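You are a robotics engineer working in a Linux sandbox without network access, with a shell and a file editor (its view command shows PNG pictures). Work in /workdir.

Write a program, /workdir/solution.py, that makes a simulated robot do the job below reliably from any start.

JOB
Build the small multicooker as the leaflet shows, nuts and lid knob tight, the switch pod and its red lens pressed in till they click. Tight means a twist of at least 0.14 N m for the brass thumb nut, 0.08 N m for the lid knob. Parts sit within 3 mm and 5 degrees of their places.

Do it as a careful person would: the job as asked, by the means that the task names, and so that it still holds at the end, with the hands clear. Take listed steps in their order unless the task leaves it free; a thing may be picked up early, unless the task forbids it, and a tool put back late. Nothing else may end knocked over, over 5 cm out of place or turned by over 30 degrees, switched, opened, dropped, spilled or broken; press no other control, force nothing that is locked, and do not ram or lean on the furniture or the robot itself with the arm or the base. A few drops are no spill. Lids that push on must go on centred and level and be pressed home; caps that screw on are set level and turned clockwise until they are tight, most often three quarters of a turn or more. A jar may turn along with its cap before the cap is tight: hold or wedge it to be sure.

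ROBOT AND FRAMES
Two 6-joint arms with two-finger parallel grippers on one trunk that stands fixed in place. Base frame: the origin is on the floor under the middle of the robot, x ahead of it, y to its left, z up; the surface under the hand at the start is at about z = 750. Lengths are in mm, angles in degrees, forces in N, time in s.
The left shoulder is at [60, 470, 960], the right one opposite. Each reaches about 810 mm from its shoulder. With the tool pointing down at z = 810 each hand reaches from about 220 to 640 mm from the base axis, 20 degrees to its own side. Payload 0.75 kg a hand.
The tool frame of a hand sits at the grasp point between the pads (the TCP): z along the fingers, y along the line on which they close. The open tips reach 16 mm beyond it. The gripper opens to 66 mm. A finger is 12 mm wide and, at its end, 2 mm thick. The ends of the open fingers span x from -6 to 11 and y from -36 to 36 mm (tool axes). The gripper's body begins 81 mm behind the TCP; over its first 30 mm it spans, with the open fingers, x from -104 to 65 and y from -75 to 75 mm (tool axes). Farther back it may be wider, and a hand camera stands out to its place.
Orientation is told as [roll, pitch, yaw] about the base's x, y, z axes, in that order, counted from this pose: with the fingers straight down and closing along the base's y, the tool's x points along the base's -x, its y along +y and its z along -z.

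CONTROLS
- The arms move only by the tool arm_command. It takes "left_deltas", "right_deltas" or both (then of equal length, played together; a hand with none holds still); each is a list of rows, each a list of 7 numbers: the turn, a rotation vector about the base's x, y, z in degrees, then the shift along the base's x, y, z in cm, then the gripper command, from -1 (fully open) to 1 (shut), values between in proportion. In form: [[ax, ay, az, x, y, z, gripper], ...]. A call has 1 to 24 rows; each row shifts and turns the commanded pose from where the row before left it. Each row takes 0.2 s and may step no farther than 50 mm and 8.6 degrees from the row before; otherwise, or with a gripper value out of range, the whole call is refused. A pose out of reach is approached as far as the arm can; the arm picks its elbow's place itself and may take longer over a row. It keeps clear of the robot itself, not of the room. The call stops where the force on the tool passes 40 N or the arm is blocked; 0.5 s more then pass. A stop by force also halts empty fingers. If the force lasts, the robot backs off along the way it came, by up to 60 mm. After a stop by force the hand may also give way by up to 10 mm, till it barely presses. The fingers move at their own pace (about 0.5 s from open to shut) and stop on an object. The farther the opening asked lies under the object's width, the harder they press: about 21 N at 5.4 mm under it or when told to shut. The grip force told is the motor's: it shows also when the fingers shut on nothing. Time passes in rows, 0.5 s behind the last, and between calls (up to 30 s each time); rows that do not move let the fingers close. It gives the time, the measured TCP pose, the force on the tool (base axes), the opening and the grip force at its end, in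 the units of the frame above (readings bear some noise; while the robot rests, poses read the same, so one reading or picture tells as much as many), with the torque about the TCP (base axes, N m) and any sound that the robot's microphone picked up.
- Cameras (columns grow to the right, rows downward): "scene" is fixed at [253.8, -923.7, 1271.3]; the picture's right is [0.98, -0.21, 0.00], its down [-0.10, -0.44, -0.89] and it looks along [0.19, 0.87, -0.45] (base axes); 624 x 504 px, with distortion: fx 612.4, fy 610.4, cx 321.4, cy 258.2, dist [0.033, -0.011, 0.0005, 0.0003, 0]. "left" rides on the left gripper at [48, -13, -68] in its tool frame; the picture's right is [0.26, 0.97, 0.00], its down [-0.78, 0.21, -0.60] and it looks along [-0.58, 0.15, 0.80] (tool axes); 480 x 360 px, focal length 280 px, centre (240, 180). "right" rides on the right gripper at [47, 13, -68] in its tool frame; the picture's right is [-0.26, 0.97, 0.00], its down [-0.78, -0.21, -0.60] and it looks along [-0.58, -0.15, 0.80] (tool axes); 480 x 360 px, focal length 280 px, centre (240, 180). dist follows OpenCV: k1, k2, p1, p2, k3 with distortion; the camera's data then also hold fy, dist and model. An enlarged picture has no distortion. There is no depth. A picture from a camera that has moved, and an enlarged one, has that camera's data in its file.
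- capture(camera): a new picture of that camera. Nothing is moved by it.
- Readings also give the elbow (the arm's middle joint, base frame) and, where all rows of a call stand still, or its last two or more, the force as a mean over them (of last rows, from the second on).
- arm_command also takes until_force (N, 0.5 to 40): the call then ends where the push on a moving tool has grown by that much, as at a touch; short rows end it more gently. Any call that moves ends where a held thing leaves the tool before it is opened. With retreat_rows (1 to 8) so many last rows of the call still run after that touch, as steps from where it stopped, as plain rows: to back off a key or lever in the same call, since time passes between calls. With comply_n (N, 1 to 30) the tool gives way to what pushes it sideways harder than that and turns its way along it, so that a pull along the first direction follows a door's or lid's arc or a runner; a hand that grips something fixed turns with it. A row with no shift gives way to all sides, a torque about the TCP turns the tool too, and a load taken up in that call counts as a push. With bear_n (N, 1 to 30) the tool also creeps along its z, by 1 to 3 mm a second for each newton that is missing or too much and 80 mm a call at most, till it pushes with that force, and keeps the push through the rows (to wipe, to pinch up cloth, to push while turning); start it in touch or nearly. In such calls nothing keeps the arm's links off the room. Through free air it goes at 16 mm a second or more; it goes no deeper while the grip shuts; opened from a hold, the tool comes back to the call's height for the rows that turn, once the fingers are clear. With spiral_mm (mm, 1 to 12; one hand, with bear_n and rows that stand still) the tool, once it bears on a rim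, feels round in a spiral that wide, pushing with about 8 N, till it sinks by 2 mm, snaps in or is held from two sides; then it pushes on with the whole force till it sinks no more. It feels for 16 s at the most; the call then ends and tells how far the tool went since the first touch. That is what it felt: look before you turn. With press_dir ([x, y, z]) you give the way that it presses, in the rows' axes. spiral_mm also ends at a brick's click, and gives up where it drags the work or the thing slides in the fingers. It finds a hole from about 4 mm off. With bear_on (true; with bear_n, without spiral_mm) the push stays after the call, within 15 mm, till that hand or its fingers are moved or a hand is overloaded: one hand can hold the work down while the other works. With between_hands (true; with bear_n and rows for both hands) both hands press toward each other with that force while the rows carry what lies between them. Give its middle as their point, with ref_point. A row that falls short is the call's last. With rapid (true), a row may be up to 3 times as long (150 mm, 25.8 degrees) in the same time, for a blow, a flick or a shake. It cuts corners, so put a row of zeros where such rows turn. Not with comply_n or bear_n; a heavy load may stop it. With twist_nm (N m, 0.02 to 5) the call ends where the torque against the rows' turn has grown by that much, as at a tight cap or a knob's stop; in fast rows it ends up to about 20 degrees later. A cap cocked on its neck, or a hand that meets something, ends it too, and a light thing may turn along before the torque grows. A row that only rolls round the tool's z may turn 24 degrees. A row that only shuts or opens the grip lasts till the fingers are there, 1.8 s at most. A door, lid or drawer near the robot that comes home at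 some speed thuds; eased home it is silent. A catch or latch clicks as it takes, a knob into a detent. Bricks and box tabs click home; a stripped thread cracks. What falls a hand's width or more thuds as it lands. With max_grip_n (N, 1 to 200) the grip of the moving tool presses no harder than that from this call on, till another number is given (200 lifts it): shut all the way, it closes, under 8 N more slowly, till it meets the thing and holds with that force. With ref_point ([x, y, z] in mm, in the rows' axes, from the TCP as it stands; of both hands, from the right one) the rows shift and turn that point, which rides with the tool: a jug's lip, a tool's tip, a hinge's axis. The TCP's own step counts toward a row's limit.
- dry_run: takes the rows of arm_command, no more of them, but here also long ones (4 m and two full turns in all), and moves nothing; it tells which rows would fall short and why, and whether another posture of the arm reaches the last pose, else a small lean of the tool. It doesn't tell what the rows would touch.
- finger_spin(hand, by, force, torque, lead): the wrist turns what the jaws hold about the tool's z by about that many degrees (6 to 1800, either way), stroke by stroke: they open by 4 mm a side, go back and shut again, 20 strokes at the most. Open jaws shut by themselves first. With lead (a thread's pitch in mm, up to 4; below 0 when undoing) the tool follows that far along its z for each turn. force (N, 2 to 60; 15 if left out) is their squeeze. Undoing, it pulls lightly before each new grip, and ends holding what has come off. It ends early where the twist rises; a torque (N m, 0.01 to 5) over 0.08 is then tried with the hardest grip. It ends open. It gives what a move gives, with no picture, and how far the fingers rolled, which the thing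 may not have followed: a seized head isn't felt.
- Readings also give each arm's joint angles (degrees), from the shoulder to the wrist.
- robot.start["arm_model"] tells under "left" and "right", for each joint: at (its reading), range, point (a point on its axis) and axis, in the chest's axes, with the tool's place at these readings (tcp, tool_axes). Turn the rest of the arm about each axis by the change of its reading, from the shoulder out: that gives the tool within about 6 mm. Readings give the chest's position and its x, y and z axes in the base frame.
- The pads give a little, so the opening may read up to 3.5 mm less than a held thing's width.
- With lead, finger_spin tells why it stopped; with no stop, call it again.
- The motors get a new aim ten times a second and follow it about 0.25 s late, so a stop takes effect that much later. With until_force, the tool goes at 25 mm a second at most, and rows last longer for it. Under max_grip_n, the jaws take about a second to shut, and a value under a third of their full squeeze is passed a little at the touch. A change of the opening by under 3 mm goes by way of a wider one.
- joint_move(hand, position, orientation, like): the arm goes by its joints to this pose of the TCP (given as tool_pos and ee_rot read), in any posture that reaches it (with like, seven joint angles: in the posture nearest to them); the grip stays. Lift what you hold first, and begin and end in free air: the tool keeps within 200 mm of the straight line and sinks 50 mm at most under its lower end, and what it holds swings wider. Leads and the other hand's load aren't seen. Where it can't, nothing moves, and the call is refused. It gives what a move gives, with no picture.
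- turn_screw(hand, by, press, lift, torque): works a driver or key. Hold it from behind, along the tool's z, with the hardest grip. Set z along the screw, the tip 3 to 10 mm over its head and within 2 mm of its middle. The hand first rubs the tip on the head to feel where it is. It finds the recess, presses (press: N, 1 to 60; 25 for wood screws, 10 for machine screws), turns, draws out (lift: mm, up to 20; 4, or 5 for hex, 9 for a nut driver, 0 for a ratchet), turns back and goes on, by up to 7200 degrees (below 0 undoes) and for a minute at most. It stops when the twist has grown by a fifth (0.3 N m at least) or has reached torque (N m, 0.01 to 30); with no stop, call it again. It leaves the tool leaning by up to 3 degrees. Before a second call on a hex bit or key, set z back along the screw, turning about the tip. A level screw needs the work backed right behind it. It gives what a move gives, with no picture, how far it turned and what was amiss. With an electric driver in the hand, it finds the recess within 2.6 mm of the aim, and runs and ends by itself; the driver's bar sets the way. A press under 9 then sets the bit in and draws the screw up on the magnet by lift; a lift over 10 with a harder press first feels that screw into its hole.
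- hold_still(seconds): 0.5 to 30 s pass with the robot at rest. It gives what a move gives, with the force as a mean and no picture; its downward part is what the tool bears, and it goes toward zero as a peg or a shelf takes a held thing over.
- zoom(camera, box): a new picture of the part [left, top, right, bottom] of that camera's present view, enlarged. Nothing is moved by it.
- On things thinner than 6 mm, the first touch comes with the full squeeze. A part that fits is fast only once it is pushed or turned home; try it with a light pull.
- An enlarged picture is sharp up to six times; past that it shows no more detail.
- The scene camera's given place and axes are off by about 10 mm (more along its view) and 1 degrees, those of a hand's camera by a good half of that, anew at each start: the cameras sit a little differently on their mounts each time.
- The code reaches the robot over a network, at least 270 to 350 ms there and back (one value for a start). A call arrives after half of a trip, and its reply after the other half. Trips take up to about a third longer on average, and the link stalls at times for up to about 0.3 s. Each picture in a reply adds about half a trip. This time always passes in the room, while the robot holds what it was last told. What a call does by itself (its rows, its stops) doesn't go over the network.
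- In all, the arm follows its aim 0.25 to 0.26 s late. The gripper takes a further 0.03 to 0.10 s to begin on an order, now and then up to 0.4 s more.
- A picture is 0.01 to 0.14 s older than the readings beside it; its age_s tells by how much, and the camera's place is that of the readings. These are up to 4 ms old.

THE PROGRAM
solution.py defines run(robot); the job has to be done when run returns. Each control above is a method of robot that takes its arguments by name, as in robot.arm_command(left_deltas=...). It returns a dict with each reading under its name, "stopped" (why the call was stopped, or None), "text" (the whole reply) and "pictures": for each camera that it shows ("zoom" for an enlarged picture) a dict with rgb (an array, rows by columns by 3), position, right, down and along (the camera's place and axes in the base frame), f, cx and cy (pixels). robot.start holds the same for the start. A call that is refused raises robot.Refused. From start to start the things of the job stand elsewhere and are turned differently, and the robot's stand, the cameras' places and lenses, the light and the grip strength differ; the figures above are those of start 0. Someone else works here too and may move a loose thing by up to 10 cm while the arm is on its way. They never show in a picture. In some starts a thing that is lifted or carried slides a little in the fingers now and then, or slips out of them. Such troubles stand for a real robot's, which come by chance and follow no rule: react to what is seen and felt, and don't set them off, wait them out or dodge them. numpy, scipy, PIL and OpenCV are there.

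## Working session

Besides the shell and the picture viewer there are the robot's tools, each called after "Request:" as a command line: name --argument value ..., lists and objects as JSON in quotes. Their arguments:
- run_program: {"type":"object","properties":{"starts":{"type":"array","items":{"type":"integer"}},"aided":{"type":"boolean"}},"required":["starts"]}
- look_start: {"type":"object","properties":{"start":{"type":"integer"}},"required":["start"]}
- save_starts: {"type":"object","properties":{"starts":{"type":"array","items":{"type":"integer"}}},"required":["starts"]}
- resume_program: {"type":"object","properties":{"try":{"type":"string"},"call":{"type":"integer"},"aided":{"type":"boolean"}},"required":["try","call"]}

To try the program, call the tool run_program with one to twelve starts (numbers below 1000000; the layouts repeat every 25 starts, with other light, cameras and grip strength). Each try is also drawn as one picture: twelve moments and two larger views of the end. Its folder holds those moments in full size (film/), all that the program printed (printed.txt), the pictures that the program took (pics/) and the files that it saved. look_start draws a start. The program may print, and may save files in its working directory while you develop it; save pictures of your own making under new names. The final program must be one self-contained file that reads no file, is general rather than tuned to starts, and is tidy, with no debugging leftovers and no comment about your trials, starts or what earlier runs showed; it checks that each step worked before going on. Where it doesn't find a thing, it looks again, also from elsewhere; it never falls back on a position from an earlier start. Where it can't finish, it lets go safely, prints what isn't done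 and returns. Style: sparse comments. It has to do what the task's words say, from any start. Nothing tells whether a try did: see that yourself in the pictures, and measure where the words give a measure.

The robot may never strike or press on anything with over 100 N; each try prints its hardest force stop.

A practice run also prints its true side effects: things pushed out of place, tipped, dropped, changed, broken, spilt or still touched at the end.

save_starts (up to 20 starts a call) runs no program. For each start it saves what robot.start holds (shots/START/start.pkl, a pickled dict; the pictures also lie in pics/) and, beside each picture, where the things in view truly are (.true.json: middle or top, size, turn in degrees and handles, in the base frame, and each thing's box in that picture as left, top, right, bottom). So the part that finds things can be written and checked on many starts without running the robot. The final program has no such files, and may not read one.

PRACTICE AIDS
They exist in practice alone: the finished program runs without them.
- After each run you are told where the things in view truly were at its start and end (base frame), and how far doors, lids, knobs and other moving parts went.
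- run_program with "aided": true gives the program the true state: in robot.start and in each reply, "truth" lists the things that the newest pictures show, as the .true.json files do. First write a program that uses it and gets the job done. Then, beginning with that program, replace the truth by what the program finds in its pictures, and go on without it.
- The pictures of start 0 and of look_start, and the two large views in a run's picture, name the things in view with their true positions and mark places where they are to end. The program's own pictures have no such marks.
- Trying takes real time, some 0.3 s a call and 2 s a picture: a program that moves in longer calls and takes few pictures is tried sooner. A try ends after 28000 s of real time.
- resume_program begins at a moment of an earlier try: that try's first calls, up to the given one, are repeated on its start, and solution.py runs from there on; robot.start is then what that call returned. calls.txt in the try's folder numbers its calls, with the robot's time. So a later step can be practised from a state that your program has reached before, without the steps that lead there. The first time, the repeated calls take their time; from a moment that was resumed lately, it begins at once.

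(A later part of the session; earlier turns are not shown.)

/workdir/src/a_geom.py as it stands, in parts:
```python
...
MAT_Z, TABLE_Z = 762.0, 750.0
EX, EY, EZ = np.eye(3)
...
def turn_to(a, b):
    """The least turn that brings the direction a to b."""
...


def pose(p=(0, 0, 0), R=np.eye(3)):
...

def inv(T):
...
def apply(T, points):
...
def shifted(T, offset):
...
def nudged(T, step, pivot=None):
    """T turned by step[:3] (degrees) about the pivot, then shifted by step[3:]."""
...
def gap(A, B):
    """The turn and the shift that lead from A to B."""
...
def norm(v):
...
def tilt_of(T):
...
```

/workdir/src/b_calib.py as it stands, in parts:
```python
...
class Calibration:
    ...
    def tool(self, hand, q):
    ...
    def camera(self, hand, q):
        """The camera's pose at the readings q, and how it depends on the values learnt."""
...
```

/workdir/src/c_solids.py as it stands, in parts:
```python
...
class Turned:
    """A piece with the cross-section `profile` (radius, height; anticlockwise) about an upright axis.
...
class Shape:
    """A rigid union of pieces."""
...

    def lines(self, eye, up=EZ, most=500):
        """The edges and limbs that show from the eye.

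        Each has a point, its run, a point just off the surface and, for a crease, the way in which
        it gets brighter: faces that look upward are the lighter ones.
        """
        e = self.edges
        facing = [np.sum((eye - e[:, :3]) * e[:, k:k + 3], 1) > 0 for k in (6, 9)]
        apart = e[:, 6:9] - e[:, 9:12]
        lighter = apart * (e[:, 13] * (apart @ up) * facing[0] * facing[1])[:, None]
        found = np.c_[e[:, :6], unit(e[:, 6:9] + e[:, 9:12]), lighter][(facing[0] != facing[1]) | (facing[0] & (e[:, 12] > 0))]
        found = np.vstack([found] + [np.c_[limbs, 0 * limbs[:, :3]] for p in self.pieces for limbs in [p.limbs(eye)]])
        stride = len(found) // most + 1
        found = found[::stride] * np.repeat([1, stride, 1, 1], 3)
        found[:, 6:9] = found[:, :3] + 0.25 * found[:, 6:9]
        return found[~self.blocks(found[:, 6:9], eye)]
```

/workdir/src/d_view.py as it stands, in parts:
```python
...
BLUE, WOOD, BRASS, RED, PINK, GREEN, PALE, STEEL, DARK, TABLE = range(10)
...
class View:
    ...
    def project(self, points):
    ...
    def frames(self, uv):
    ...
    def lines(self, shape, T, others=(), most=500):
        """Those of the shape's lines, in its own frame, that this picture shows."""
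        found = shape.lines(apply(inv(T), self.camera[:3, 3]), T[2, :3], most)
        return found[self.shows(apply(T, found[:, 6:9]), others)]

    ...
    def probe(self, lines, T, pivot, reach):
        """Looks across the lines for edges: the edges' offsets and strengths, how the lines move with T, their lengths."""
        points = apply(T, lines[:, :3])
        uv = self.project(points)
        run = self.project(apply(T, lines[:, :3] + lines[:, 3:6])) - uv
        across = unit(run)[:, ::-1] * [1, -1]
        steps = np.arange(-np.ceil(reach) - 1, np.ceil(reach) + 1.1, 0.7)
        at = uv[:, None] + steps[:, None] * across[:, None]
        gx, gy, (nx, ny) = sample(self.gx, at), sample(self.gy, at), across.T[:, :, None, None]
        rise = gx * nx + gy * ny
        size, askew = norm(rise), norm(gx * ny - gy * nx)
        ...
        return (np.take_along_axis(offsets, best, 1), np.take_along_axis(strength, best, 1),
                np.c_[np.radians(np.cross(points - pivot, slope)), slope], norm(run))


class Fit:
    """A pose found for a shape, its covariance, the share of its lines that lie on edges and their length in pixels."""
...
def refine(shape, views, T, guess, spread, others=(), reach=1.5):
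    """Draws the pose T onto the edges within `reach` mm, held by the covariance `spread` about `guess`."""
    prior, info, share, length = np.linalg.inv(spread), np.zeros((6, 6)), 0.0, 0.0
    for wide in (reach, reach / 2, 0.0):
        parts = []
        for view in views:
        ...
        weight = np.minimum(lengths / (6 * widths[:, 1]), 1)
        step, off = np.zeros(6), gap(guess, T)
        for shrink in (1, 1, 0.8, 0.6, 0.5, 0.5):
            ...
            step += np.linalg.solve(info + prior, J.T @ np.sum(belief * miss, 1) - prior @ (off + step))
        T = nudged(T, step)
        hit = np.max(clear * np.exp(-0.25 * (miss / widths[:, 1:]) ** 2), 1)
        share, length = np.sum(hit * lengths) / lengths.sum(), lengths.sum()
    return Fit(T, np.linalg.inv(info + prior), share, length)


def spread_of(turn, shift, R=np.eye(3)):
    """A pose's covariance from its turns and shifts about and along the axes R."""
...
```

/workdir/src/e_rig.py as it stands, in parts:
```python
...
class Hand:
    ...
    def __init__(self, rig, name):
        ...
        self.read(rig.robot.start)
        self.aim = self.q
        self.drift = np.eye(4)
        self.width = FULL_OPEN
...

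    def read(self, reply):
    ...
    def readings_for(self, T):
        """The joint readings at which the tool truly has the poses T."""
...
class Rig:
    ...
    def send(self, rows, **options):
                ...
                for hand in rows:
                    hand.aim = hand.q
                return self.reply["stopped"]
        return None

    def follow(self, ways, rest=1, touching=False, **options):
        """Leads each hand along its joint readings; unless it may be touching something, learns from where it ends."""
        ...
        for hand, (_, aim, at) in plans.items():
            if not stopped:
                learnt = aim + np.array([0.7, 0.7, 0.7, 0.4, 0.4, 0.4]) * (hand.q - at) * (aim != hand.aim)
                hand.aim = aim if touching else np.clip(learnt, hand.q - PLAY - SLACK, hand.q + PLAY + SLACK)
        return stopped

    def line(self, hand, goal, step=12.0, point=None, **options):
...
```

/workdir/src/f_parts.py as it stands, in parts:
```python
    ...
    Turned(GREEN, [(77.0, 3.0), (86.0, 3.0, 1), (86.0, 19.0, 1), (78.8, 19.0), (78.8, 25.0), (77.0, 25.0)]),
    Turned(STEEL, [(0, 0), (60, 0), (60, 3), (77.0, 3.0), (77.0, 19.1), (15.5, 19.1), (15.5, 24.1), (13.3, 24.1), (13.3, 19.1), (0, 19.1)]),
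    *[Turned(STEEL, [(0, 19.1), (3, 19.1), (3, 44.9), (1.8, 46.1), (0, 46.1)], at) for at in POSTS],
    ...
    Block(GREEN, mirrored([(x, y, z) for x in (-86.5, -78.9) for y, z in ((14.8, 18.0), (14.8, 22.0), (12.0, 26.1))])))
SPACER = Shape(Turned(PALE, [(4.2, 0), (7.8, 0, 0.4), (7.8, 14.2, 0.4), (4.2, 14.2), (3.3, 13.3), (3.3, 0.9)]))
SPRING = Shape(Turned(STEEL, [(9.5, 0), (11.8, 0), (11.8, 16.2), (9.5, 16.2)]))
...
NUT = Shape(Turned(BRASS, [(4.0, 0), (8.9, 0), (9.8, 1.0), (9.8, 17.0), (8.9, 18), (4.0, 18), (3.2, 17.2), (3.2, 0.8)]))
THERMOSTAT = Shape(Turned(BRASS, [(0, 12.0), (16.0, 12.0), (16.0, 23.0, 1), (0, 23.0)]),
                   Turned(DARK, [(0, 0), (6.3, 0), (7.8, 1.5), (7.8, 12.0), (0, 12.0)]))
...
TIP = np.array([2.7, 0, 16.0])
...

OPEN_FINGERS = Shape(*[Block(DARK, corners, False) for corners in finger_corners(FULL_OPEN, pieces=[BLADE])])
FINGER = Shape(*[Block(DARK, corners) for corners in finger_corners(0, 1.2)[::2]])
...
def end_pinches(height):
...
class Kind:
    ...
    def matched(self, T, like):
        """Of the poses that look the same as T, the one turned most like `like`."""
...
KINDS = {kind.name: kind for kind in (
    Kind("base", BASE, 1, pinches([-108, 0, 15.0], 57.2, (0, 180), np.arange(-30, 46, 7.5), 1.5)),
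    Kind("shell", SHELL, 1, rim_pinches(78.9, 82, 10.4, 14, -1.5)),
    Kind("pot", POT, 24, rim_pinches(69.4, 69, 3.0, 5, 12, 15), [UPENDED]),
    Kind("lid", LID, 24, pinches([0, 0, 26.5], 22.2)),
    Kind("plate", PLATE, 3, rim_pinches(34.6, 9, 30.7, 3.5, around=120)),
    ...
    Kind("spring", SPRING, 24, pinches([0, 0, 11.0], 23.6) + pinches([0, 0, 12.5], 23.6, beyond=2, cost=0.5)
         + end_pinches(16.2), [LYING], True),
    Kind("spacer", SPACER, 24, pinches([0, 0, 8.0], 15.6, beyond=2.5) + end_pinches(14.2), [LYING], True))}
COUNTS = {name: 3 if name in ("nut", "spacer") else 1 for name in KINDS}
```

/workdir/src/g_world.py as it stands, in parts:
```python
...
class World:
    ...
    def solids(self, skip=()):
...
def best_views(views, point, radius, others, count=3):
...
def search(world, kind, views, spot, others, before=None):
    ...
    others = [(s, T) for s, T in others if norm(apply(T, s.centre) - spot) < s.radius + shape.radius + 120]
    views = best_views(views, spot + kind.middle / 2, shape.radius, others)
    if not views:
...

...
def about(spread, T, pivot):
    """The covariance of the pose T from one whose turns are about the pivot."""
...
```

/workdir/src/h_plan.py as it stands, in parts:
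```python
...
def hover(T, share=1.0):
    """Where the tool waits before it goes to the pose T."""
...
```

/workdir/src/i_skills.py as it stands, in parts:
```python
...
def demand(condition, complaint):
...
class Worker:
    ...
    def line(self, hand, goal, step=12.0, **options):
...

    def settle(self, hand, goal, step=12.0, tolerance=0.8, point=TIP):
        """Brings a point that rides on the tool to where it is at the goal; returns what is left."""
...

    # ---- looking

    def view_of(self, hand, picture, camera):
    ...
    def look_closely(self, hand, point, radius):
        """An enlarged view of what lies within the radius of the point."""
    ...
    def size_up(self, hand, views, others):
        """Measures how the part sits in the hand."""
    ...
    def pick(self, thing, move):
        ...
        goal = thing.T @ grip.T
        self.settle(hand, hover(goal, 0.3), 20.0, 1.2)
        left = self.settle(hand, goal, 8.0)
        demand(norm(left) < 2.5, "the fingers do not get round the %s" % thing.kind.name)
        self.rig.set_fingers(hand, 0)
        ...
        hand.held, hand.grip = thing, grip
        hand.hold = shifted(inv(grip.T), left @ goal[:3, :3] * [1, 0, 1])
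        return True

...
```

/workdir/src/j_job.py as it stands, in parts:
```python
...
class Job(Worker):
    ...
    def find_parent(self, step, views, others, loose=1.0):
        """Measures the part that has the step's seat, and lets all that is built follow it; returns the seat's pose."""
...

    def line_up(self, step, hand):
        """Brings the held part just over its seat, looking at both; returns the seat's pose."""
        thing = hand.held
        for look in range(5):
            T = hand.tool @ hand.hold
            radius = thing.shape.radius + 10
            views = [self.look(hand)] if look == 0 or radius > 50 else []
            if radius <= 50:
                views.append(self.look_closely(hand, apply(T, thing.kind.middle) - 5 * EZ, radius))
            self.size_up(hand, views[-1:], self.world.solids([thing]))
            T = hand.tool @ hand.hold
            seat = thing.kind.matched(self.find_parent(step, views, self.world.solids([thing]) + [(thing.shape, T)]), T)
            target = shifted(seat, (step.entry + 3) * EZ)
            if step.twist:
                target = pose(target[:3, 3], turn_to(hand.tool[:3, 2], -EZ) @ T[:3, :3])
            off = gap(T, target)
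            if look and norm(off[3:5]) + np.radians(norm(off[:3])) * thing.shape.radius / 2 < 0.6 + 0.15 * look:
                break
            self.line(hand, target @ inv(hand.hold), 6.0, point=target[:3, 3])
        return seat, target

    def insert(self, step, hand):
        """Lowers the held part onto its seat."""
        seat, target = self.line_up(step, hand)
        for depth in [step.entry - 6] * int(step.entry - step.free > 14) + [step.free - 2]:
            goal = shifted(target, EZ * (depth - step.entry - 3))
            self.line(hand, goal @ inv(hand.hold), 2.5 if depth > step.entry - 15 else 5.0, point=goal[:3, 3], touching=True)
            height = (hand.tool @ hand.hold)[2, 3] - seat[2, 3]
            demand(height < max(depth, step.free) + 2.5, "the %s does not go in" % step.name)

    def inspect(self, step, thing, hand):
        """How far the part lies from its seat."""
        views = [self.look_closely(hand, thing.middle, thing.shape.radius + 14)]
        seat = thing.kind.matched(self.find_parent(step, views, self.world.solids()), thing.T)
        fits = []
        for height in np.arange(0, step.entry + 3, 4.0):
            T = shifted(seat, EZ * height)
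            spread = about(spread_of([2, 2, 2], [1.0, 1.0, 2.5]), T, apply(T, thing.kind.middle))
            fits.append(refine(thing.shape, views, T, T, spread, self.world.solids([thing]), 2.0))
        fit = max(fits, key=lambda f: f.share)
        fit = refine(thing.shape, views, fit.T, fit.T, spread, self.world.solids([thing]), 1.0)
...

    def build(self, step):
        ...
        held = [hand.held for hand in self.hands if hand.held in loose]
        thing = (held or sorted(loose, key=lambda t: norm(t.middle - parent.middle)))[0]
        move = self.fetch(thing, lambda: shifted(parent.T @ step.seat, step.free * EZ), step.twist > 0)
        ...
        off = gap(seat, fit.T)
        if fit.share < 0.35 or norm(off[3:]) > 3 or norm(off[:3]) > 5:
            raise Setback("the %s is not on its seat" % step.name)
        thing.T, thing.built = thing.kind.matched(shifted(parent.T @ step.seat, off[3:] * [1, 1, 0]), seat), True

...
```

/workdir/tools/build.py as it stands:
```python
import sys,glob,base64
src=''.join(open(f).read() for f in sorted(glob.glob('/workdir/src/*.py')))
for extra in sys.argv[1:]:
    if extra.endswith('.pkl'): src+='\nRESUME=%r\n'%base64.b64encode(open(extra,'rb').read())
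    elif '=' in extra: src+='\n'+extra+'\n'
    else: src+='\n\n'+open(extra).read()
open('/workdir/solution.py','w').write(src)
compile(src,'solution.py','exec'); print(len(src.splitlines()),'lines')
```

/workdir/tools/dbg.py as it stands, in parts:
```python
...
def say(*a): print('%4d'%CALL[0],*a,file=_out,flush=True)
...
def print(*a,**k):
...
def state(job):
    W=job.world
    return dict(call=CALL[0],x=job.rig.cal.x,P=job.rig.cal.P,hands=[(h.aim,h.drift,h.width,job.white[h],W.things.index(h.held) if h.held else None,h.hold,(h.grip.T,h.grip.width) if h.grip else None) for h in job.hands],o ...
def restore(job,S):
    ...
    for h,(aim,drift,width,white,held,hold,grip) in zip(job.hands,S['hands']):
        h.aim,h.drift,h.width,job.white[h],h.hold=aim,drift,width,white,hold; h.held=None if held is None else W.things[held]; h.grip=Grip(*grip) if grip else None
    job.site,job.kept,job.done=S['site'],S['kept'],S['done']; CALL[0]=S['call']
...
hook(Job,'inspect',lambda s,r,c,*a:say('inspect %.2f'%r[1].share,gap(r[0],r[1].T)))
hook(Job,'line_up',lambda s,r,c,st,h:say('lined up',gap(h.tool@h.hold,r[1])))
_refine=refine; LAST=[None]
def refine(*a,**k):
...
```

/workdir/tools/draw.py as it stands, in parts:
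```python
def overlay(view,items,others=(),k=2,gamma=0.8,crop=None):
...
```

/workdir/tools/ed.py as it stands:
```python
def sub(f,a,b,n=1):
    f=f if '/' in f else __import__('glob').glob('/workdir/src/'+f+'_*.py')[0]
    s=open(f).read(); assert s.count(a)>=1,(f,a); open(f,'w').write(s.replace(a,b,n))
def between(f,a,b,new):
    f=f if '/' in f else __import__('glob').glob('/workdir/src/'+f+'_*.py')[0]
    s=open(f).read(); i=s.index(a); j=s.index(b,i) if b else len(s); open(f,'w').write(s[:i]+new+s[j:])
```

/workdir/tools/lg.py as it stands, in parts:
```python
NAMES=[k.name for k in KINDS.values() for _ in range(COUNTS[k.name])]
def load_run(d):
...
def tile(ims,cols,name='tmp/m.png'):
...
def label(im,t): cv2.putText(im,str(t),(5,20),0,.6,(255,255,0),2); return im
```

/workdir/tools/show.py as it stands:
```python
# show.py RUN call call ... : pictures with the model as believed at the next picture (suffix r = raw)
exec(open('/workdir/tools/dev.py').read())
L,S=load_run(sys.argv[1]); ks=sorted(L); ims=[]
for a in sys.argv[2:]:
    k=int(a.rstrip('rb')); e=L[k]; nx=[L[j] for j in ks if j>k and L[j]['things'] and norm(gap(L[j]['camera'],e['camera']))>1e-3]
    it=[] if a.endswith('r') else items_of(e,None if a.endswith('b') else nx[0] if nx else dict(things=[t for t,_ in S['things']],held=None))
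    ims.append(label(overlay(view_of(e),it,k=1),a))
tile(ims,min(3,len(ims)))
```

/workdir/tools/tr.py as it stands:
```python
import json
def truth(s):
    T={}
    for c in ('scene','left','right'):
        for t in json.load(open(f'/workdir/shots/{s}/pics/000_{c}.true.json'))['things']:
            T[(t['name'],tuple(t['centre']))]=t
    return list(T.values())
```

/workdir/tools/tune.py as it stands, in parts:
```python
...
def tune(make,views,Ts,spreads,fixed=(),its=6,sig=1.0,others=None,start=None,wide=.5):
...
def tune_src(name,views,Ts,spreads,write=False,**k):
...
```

```bash
cd /workdir && python - <<'E'
exec(open('tools/ed.py').read())
between('e',"PLAY = ","FULL_OPEN","PLAY = np.array([0.26, 0.73, 0.48, 0.12, 0.1, 0.33])\nSAG = np.array([0, 0.17, 0.115, 0, 0, 0])\n")
sub('e',"        self.aim = self.q\n        self.drift","        self.aim, self.lessons = self.q, 0\n        self.drift")
sub('e',"                    hand.aim = hand.q\n","                    hand.aim, hand.lessons = hand.q, 0\n")
between('e',"            if not stopped:\n                learnt","        return stopped","""            if not stopped:
                hand.lessons += not touching
                gain = 0 if touching else max(0.15, 1 / (hand.lessons + 0.3))
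                hand.aim = aim + gain * np.clip(hand.q - at, -1.5, 1.5) * (np.abs(aim - hand.aim) > 0.01)
""")
sub('d',"""                np.c_[np.radians(np.cross(points - pivot, slope)), slope], norm(run))""",
"""                np.c_[np.radians(np.cross(points - pivot, slope)), slope, np.sum(slope * (points - points.mean(0)), 1)], norm(run))""")
sub('d',"how the lines move with T, their lengths.","how the lines move with T and with the shape's size, their lengths.")
sub('d',"""    prior, info, share, length = np.linalg.inv(spread), np.zeros((6, 6)), 0.0, 0.0
""","""    prior = np.diag([0] * 6 + [(shape.radius / 0.2) ** 2])
    prior[:6, :6] = np.linalg.inv(spread)
""")
sub('d',"step, off = np.zeros(6), gap(guess, T)","step, off = np.zeros(7), np.r_[gap(guess, T), 0]")
sub('d',"        T = nudged(T, step)\n        hit","        T = nudged(T, step[:6])\n        hit")
sub('d',"return Fit(T, np.linalg.inv(info + prior), share, length)","return Fit(T, np.linalg.inv(info + prior)[:6, :6], share, length)")
E
cat tools/tune.py tools/draw.py; python tools/show.py 015_start0 79 97 99 113 116 123 129 135 89
```

```text
import inspect
from scipy.spatial import cKDTree
def coarse(shape,views,T,spread,n=1500,level=None,others=()):
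    rng=np.random.default_rng(0); L=np.linalg.cholesky(spread+1e-9*np.eye(6))
    lines=[v.lines(shape,T,others) for v in views]
    for sc in (1,.5,.25):
        st=rng.normal(size=(n,6))@L.T*sc; st[0]=0
        P=pose(T[:3,3]+st[:,3:],Rotation.from_rotvec(st[:,:3],degrees=True).as_matrix()@T[:3,:3])
        s=0
        for v,l in zip(views,lines):
            if len(l)<3: continue
            lv=int(np.clip(np.round(np.log2(0.3*sc*np.sqrt(np.diag(spread)[3:].max())*v.scale(T[:3,3]))),0,4))
            a,b=v.support(l,T,st[:,3:],lv); s=s+a/b
        T=shifted(T,st[np.argmax(s),3:])
    return T
def tune(make,views,Ts,spreads,fixed=(),its=6,sig=1.0,others=None,start=None,wide=.5):
    par={k:p.default for k,p in inspect.signature(make).parameters.items()}; par.update(start or {}); p0=dict(par); names=[k for k in par if k not in fixed]
    G=list(Ts); Ts=list(Ts); n=len(names)
    for it in range(its):
        sh=make(**par); per=[make(**{**par,k:par[k]+.25}) for k in names]; rows=[]
        for k,v in enumerate(views):
            T=Ts[k]; L=v.lines(sh,T); sc=v.scale(apply(T,sh.centre)); fl=np.hypot(.55,.06*sc); w=min(max(fl,sc*wide*[1,.8,.6,.4,.2,0][min(it,5)]),10)
            if len(L)<4: continue
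            off,st,J,ln=v.probe(L,T,T[:3,3],2.5*w); D=np.zeros((len(L),n))
            for j,s2 in enumerate(per):
                L2=s2.lines(apply(inv(T),v.camera[:3,3]),T[2,:3]); key=lambda l:np.c_[l[:,:3],np.abs(unit(l[:,3:6]))]
                d,i=cKDTree(key(L2)).query(key(L)); dd=L2[i,:3]-L[:,:3]; t=unit(unit(L[:,3:6])+unit(L2[i,3:6])*np.sign(np.sum(L[:,3:6]*L2[i,3:6],1))[:,None]); dd-=t*np.sum(dd*t,1)[:,None]
                D[:,j]=np.sum(J[:,3:]*(dd@T[:3,:3].T),1)/.25*(norm(dd)<.6)
            F=np.zeros((len(L),n+6*len(views))); F[:,:n]=D; F[:,n+6*k:n+6*k+6]=J
            rows.append((off,st,F,np.minimum(ln/(4*fl),1),np.tile([w,fl],(len(L),1))))
        off,st,F,wt,wd=(np.concatenate(p) for p in zip(*rows))
        from scipy.linalg import block_diag
        prior=block_diag(np.eye(n)/sig**2,*[np.linalg.inv(s) for s in spreads]); x0=np.r_[[par[k]-p0[k] for k in names],np.concatenate([gap(g,t) for g,t in zip(G,Ts)])]
        ap=st**2/(st**2+2)*np.sqrt(st/(st.max(1,keepdims=True)+1e-6)); x=np.zeros(len(x0))
        for s in (1,1,.8,.7):
            w=np.maximum(wd[:,0]*s,wd[:,1]); m=off-(F@x)[:,None]; nr=np.exp(-.5*(m/w[:,None])**2)
            b=ap*nr/((ap*nr).sum(1,keepdims=True)+.15)*(wt/w**2)[:,None]; H=F.T@(F*b.sum(1)[:,None])+prior
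            x+=np.linalg.solve(H,F.T@(b*m).sum(1)-prior@(x0+x))
        for j,k in enumerate(names): par[k]+=x[j]
        Ts=[nudged(T,x[n+6*k:n+6*k+6]) for k,T in enumerate(Ts)]
    sd=np.sqrt(np.diag(np.linalg.inv(H)))
    print(make.__name__,', '.join(f'{k}={par[k]:.2f}'+('?' if sd[j]>.25 else '') for j,k in enumerate(names)))
    return make(**par),Ts,par
def camspread(v,T,a=.3,s=.5):
    A=np.eye(6); r=T[:3,3]-v.camera[:3,3]; A[3:,:3]=np.radians(np.cross(np.eye(3),r)).T
    return A@spread_of(a,s)@A.T
import re,ast
def tune_src(name,views,Ts,spreads,write=False,**k):
    src=open('/workdir/src/f_parts.py').read()
    node=[n for n in ast.parse(src).body if isinstance(n,ast.Assign) and getattr(n.targets[0],'id','')==name][0]
    text=ast.get_source_segment(src,node.value); lits=list(dict.fromkeys(re.findall(r'\d+\.\d+',text))); nm={l:'p'+l.replace('.','_') for l in lits}
    ns={}; exec('def %s_(%s): return %s'%(name,','.join(f'{nm[l]}={l}' for l in lits),re.sub(r'\d+\.\d+',lambda m:nm[m.group()],text)),globals(),ns)
    k['fixed']=[nm[l] for l in k.get('fixed',())]
    sh,Ts,par=tune(ns[name+'_'],views,Ts,spreads,**k)
    return sh,Ts,re.sub(r'\d+\.\d+',lambda m:'%.1f'%par[nm[m.group()]],text)
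def overlay(view,items,others=(),k=2,gamma=0.8,crop=None):
    im=cv2.resize((255*(view.rgb/255)**gamma).astype(np.uint8),None,fx=k,fy=k,interpolation=cv2.INTER_CUBIC)
    cols=[(255,0,0),(255,255,0),(255,0,255),(0,255,255),(255,128,0)]
    for n,(sh,T) in enumerate(items):
        L=view.lines(sh,T,list(others)+[it for m,it in enumerate(items) if m!=n])
        a=view.project(apply(T,L[:,:3]-0.15*L[:,3:6]))*k-.5; b=view.project(apply(T,L[:,:3]+0.15*L[:,3:6]))*k-.5
        for p,q in zip(a,b): cv2.line(im,tuple((p*16).astype(int).tolist()),tuple((q*16).astype(int).tolist()),cols[n%5],1,cv2.LINE_AA,4)
    if crop is not None:
        c=view.project(np.array(crop[0]))*k; w,h=crop[1]*k,crop[1]*k*3//4
        x0=int(np.clip(c[0]-w//2,0,im.shape[1]-w)); y0=int(np.clip(c[1]-h//2,0,im.shape[0]-h)); im=im[y0:y0+h,x0:x0+w]
    return np.ascontiguousarray(im)
```

View /workdir/tmp/m.png

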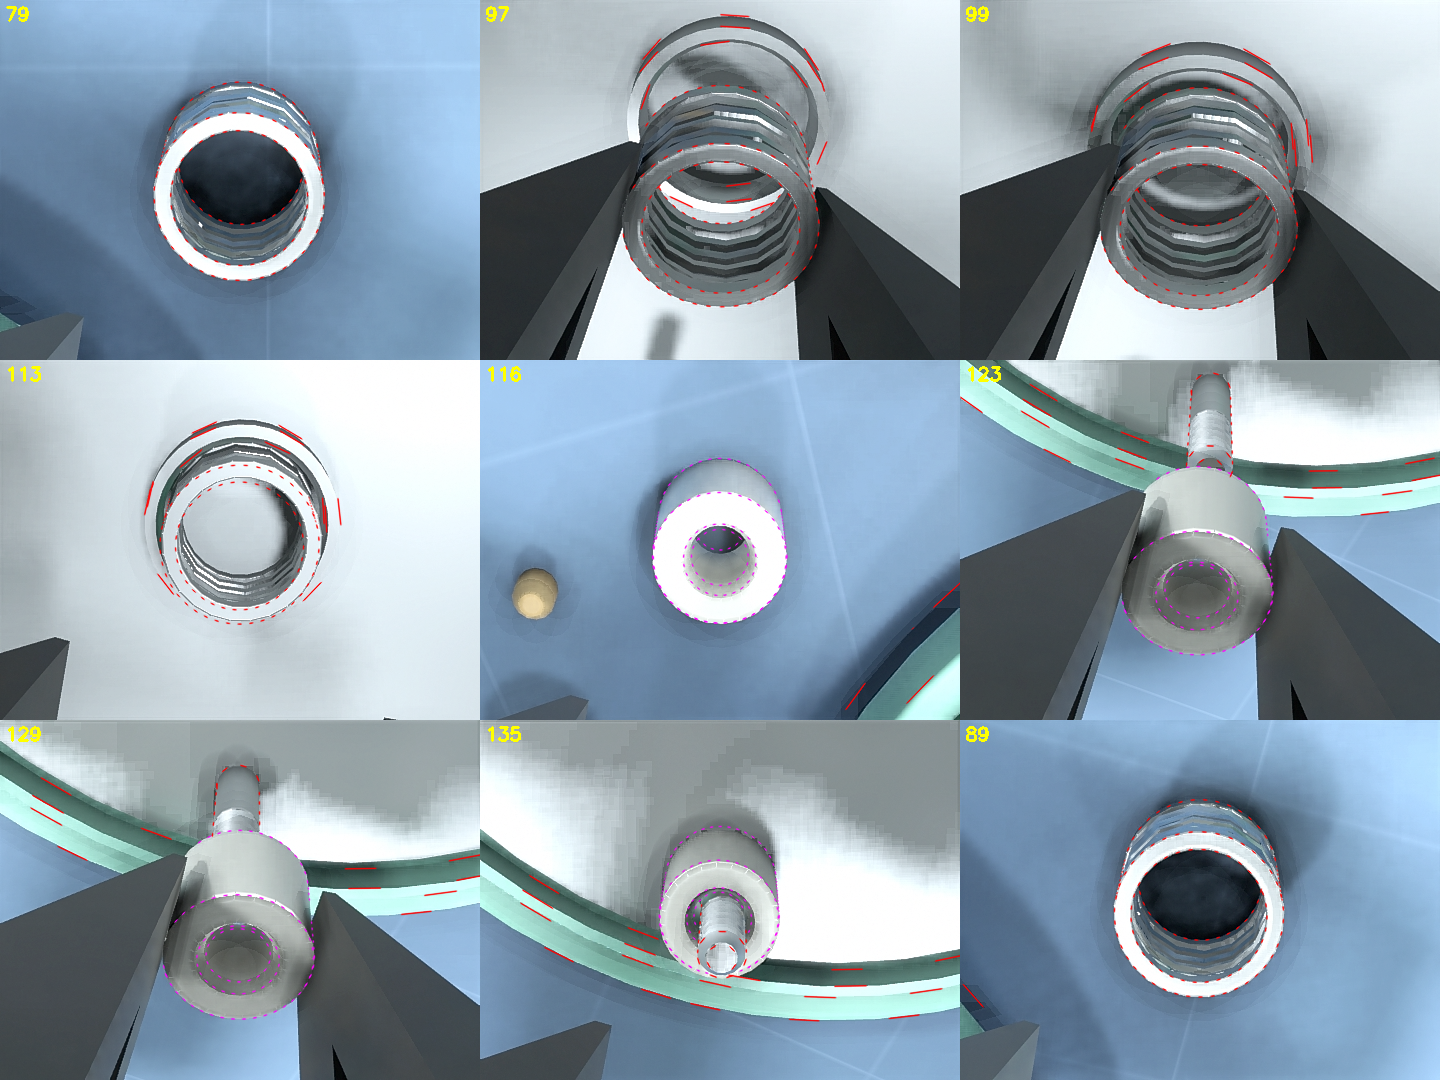

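```bash
cd /workdir && python - <<'E'
exec(open('tools/ed.py').read())
sub('c',"def lines(self, eye, up=EZ, most=500):\n        \"\"\"The edges and limbs that show from the eye.","def lines(self, eye, up, most, framed):\n        \"\"\"The edges and limbs that show from the eye, of those that are `framed`.")
sub('c',"        stride = len(found) // most + 1\n","        found = found[framed(found[:, :3])]\n        stride = len(found) // most + 1\n")
sub('d',"T[2, :3], most)","T[2, :3], most,\n                            lambda points: self.frames(self.project(apply(T, points))))")
sub('tools/tune.py',"off,st,J,ln=v.probe(L,T,T[:3,3],2.5*w);","off,st,J,ln=v.probe(L,T,T[:3,3],2.5*w); J=J[:,:6];")
sub('tools/tune.py',"v.camera[:3,3]),T[2,:3]);","v.camera[:3,3]),T[2,:3],99999,lambda p:np.ones(len(p),bool));")
sub('tools/tune.py',"'%.1f'%par[nm[m.group()]]","'%.2f'%par[nm[m.group()]]")
E
cat > tools/tn.py <<'E'
# tn.py kind 'runglob' ... [fix=1.0,2.0] [held] [wide]: tune a shape on the logged close-ups
exec(open('/workdir/tools/dev.py').read())
name=sys.argv[1]; kind=KINDS[name]; V=[];TS=[];SP=[];TAG=[]; args=sys.argv[2:]
fix=[x for a in args if a.startswith('fix=') for x in a[4:].split(',')]
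for d in sorted(d for a in args if '_' in a or '*' in a for d in glob.glob('/workdir/runs/'+a)):
    if not os.path.exists(d+'/log.pkl'): continue
    L,S=load_run(os.path.basename(d)); ks=sorted(L)
    for k in ks:
        e=L[k]
        if not e['things'] or (e['f']<400 and 'wide' not in args): continue
        nx=[L[j] for j in ks if j>k and L[j]['things'] and norm(gap(L[j]['camera'],e['camera']))>1e-3]; nx=nx[0] if nx else dict(things=[t for t,_ in S['things']],held=None)
        for i,n in enumerate(NAMES):
            if n!=name: continue
            held=e['held']==i
            if held and 'held' not in args: continue
            T=e['tool']@(nx if nx['held']==i else e)['hold'] if held else nx['things'][i] if nx['held'] in (i,e['held']) or e['things'][i] is None else e['things'][i]
            if T is None: continue
            v=view_of(e); c=apply(T,kind.shape.centre)
            if v.frames(v.project(apply(T,kind.shape.points))).mean()<(.5 if kind.shape.radius<40 else .03) or norm(c-v.camera[:3,3])>260: continue
            v.hiders=v.hiders+[(KINDS[m].shape,e['tool']@e['hold'] if e['held']==j else U) for j,(m,U) in enumerate(zip(NAMES,e['things'])) if j!=i and U is not None]
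            low=apply(T,kind.hull)[:,2].min(); floor=MAT_Z if low>757 else TABLE_Z
            onfloor=not held and abs(low-floor)<5 and (tilt_of(T)<4 or abs(tilt_of(T)-90)<4)
            if onfloor:
                sight=c-v.camera[:3,3]; T=shifted(T,sight/sight[2]*(floor-low))
            sp=about(spread_of([.3,.3,2],[2,2,.5]) if onfloor else spread_of(2,2),T,c)
            f=refine(kind.shape,[v],T,T,sp,reach=2.); f=refine(kind.shape,[v],f.T,T,sp,reach=1.)
            if f.share>.45: V.append(v); TS.append(f.T if not onfloor else shifted(f.T,0*EZ)); SP.append(sp); TAG.append('%s:%d%s %.2f'%(d[-10:],k,'h' if held else 'f' if onfloor else '',f.share))
pick=np.unique(np.linspace(0,len(V)-1,min(len(V),18)).astype(int)); V,TS,SP,TAG=([x[i] for i in pick] for x in (V,TS,SP,TAG))
sh,Ts,text=tune_src(name.upper(),V,TS,SP,fixed=fix,wide=.3,sig=.7); print(text); print(len(V),np.round([refine(sh,[v],T,T,s,reach=.5).share for v,T,s in zip(V,Ts,SP)],2))
pick=np.unique(np.linspace(0,len(V)-1,min(len(V),6)).astype(int))
tile([label(overlay(V[i],[(sh,Ts[i])],k=1),TAG[i]) for i in pick],3)
E
for k in spacer spring nut thermostat; do python tools/tn.py $k '01[45]*' held; cp tmp/m.png tmp/m_$k.png; done; python tools/tn.py base '015*' fix=3.0,19.1
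```

```text
SPACER_ p4_2=4.61, p7_8=7.92, p0_4=0.13, p14_2=14.01, p3_3=3.62, p13_3=12.52, p0_9=0.28
Shape(Turned(PALE, [(4.61, 0), (7.92, 0, 0.13), (7.92, 14.01, 0.13), (4.61, 14.01), (3.62, 12.52), (3.62, 0.28)]))
18 [0.82 0.84 0.9  0.8  0.82 0.82 0.84 0.81 0.87 0.83 0.87 0.87 0.87 0.78 0.81 0.82 0.82 0.81]
SPRING_ p9_5=9.67, p11_8=11.86, p16_2=15.47
Shape(Turned(STEEL, [(9.67, 0), (11.86, 0), (11.86, 15.47), (9.67, 15.47)]))
18 [0.91 0.85 0.77 0.86 0.82 0.81 0.9  0.78 0.79 0.79 0.82 0.82 0.9  0.85 0.78 0.77 0.78 0.82]
NUT_ p4_0=4.00?, p8_9=9.04, p9_8=9.92, p1_0=1.28, p17_0=14.00, p3_2=3.33, p17_2=17.53, p0_8=0.80
Shape(Turned(BRASS, [(4.00, 0), (9.04, 0), (9.92, 1.28), (9.92, 14.00), (9.04, 18), (4.00, 18), (3.33, 17.53), (3.33, 0.80)]))
5 [0.76 0.67 0.77 0.64 0.7 ]
THERMOSTAT_ p12_0=11.96?, p16_0=15.93, p23_0=22.90?, p6_3=6.30?, p7_8=7.80?, p1_5=1.50?
Shape(Turned(BRASS, [(0, 11.96), (15.93, 11.96), (15.93, 22.90, 1), (0, 22.90)]),
                   Turned(DARK, [(0, 0), (6.30, 0), (7.80, 1.50), (7.80, 11.96), (0, 11.96)]))
4 [0.79 0.76 0.8  0.8 ]
BASE_ p77_0=76.01, p86_0=84.79, p19_0=21.11, p78_8=77.66, p25_0=27.01, p15_5=15.45, p24_1=24.45, p13_3=13.73, p44_9=44.07, p1_8=1.98, p46_1=45.75, p125_6=125.60?, p90_4=90.40?, p28_6=28.60?, p10_2=10.20?, p20_2=20.20?, p1_9=1.90?, p128_2=128.20?, p31_2=31.20?, p3_8=3.80?, p86_5=86.50?, p78_9=78.90?, p14_8=14.80?, p18_0=18.00?, p22_0=22.00?, p12_0=12.00?, p26_1=26.10?
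Shape(
    Turned(GREEN, [(76.01, 3.00), (84.79, 3.00, 1), (84.79, 21.11, 1), (77.66, 21.11), (77.66, 27.01), (76.01, 27.01)]),
    Turned(STEEL, [(0, 0), (60, 0), (60, 3), (76.01, 3.00), (76.01, 19.10), (15.45, 19.10), (15.45, 24.45), (13.73, 24.45), (13.73, 19.10), (0, 19.10)]),
    *[Turned(STEEL, [(0, 19.10), (3, 19.10), (3, 44.07), (1.98, 45.75), (0, 45.75)], at) for at in POSTS],
    *walls(GREEN, (-125.60, -90.40), (-28.60, 28.60), (10.20, 20.20), 1.90),
    box(GREEN, (-128.20, -80), (-31.20, 31.20), (3.80, 10.20)),
    Block(GREEN, mirrored([(x, y, z) for x in (-86.50, -78.90) for y, z in ((14.80, 18.00), (14.80, 22.00), (12.00, 26.10))])))
18 [0.78 0.91 0.9  0.88 0.76 0.84 0.85 0.67 0.93 0.95 0.95 0.85 0.82 0.78 0.56 0.65 0.9  0.8 ]
```

```bash
cd /workdir && python tools/show.py 014_start0 28r 36r >/dev/null; python - <<'E'
import cv2,numpy as np
a=cv2.imread('/workdir/tmp/m.png'); a=np.hstack([a[60:300,130:370],a[60:300,600:840]]); a=cv2.resize(a,None,fx=3,fy=3,interpolation=cv2.INTER_CUBIC)
cv2.imwrite('/workdir/tmp/m.png',a)
E
```

```text
(no output)
```

View /workdir/tmp/m.png

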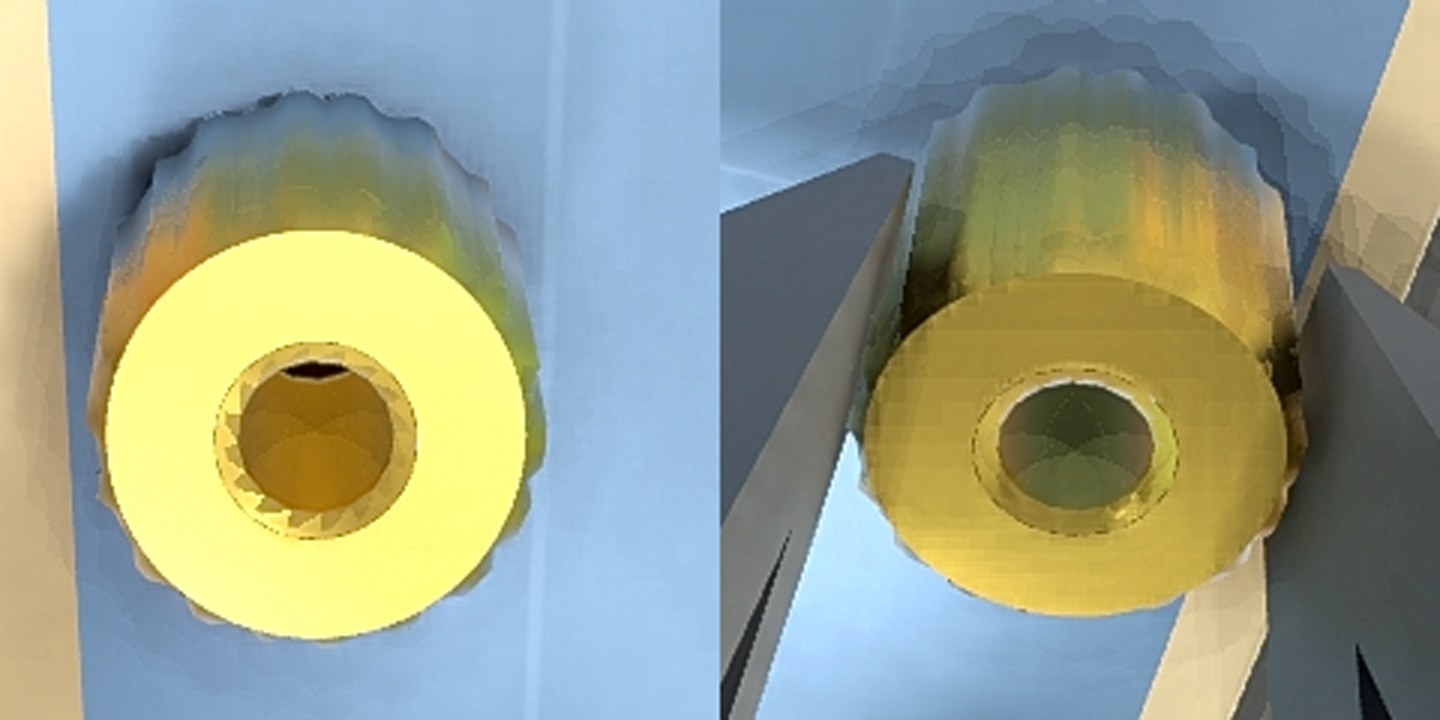

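```bash
cd /workdir && python - <<'E'
exec(open('tools/ed.py').read())
between('f',"SPACER = ","PLATE = ","""SPACER = Shape(Turned(PALE, [(4.6, 0), (7.95, 0), (7.95, 14), (4.6, 14), (3.6, 13), (3.6, 1)]))
SPRING = Shape(Turned(STEEL, [(9.7, 0), (11.9, 0), (11.9, 15.8), (9.7, 15.8)]))
""")
between('f',"NUT = ","THERMOSTAT = ","NUT = Shape(Turned(BRASS, [(4.3, 0), (9.1, 0), (9.85, 2.5), (9.85, 15.5), (9.1, 18), (4.3, 18), (3.3, 17.4), (3.3, 0.6)]))\n")
sub('f',"(15.5, 24.1), (13.3, 24.1), (13.3, 19.1)","(15.5, 24.1), (13.6, 24.1), (13.6, 19.1)")
sub('f',"15.6, beyond=2.5) + end_pinches(14.2)","16, beyond=2.5) + end_pinches(14)")
sub('f',"end_pinches(16.2)","end_pinches(16)")
sub('g',"    views = best_views(views, spot + kind.middle / 2, shape.radius, others)","    views = best_views(views, spot + kind.middle / 2 if before is None else apply(before, kind.middle), shape.radius, others)")
between('i',"    def settle(","    # ---- looking",'''    def settle(self, hand, goal, step, tolerance):
        """Brings the finger tips to where they are at the goal; returns what is left, in the tool's axes."""
        for _ in range(5):
            self.line(hand, goal, step)
            left = (apply(goal, TIP) - apply(hand.tool, TIP)) @ goal[:3, :3]
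            if np.abs(left * [1, 0.7, 0.9]).max() < tolerance or left[2] > 4:
                break
        return left

''')
sub('i',"self.settle(hand, hover(goal, 0.3), 20.0, 1.2)\n        left = self.settle(hand, goal, 8.0)\n        demand(norm(left) < 2.5,","self.settle(hand, hover(goal, 0.3), 20.0, 2.5)\n        left = self.settle(hand, goal, 8.0, 1.0)\n        demand(norm(left) < 3,")
sub('i',"left @ goal[:3, :3] * [1, 0, 1]","left * [1, 0, 1]")
between('j',"    def line_up(","    def inspect(",'''    def line_up(self, step, hand):
        """Brings the held part just over its seat, looking at both; returns the pose that it is to get."""
        thing, radius = hand.held, hand.held.shape.radius + 10
        for look in range(4):
            views = [self.look(hand)] if look == 0 or radius > 50 else []
            if radius <= 50:
                views.append(self.look_closely(hand, apply(hand.tool @ hand.hold, thing.kind.middle) - 5 * EZ, radius))
            self.size_up(hand, views[-1:], self.world.solids([thing]))
            T = hand.tool @ hand.hold
            seat = thing.kind.matched(self.find_parent(step, views, self.world.solids([thing]) + [(thing.shape, T)]), T)
            if step.twist:
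                seat = pose(seat[:3, 3], turn_to(hand.tool[:3, 2], -EZ) @ T[:3, :3])
            over = shifted(seat, (step.entry + 4) * EZ)
            if look and norm(gap(T, over) * [1, 1, 1, 1, 1, 0.5]) < 2.5:
                break
            self.line(hand, over @ inv(hand.hold), 6.0, point=over[:3, 3])
        return seat

    def lower(self, hand, seat, height, step=2.5):
        """Presses the held part toward this height over the seat; returns the height that it gets to."""
        goal = shifted(seat, height * EZ)
        self.line(hand, goal @ inv(hand.hold), step, point=goal[:3, 3], touching=True)
        return (hand.tool @ hand.hold)[2, 3] - seat[2, 3]

    def wiggle(self, hand, seat, height, radius):
        """As `lower`, but circling about the seat."""
        sway = 0 if hand.held.kind.round else np.degrees(0.7 * radius / hand.held.shape.radius)
        Ts = [nudged(seat, np.r_[0, 0, sway * np.sin(2.5 * a), radius * np.cos(a), radius * np.sin(a), height])
              for a in np.linspace(0, 2 * np.pi, 11)] + [shifted(seat, height * EZ)]
        self.rig.follow({hand: hand.readings_for(np.array(Ts) @ inv(hand.hold))}, touching=True)
        return (hand.tool @ hand.hold)[2, 3] - seat[2, 3]

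    def insert(self, step, hand):
        """Lowers the held part onto its seat; returns the seat's pose."""
        seat = self.line_up(step, hand)
        for height in [step.entry - 4.5] * int(step.entry - step.free > 7) + [step.free - 2]:
            reached = self.lower(hand, seat, height, 2.5 if height > step.entry - 15 else 5.0)
            for radius in (1.2, 2.4):
                if reached > height + 3.3:
                    reached = self.wiggle(hand, seat, height, radius)
            demand(reached < height + 3.8, "the %s does not go in" % step.name)
        return seat

''')
sub('j',"key=lambda t: norm(t.middle - parent.middle)))[0]","key=lambda t: norm(t.middle - (parent.T @ step.seat)[:3, 3])))[0]")
sub('j',"""        if fit.share < 0.35 or norm(off[3:]) > 3 or norm(off[:3]) > 5:
""","""        if fit.share < 0.35 or norm(off[3:]) > 3 or norm(off[:3]) > 5:
            thing.T = fit.T
""")
sub('tools/dbg.py',"say('lined up',gap(h.tool@h.hold,r[1])))","say('lined up',gap(r,h.tool@h.hold)))\nhook(Job,'wiggle',lambda s,r,c,h,seat,z,rad:say('  wiggle',rad,z,gap(seat,h.tool@h.hold),h.force))")
sub('tools/dbg.py',"(h.aim,h.drift,","((h.aim,h.lessons),h.drift,")
sub('tools/dbg.py',"h.aim,h.drift,h.width,job.white[h],h.hold=aim,","(h.aim,h.lessons),h.drift,h.width,job.white[h],h.hold=aim,")
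E
python tools/build.py tools/dbg.py STOP=5
```

```text
2148 lines
```

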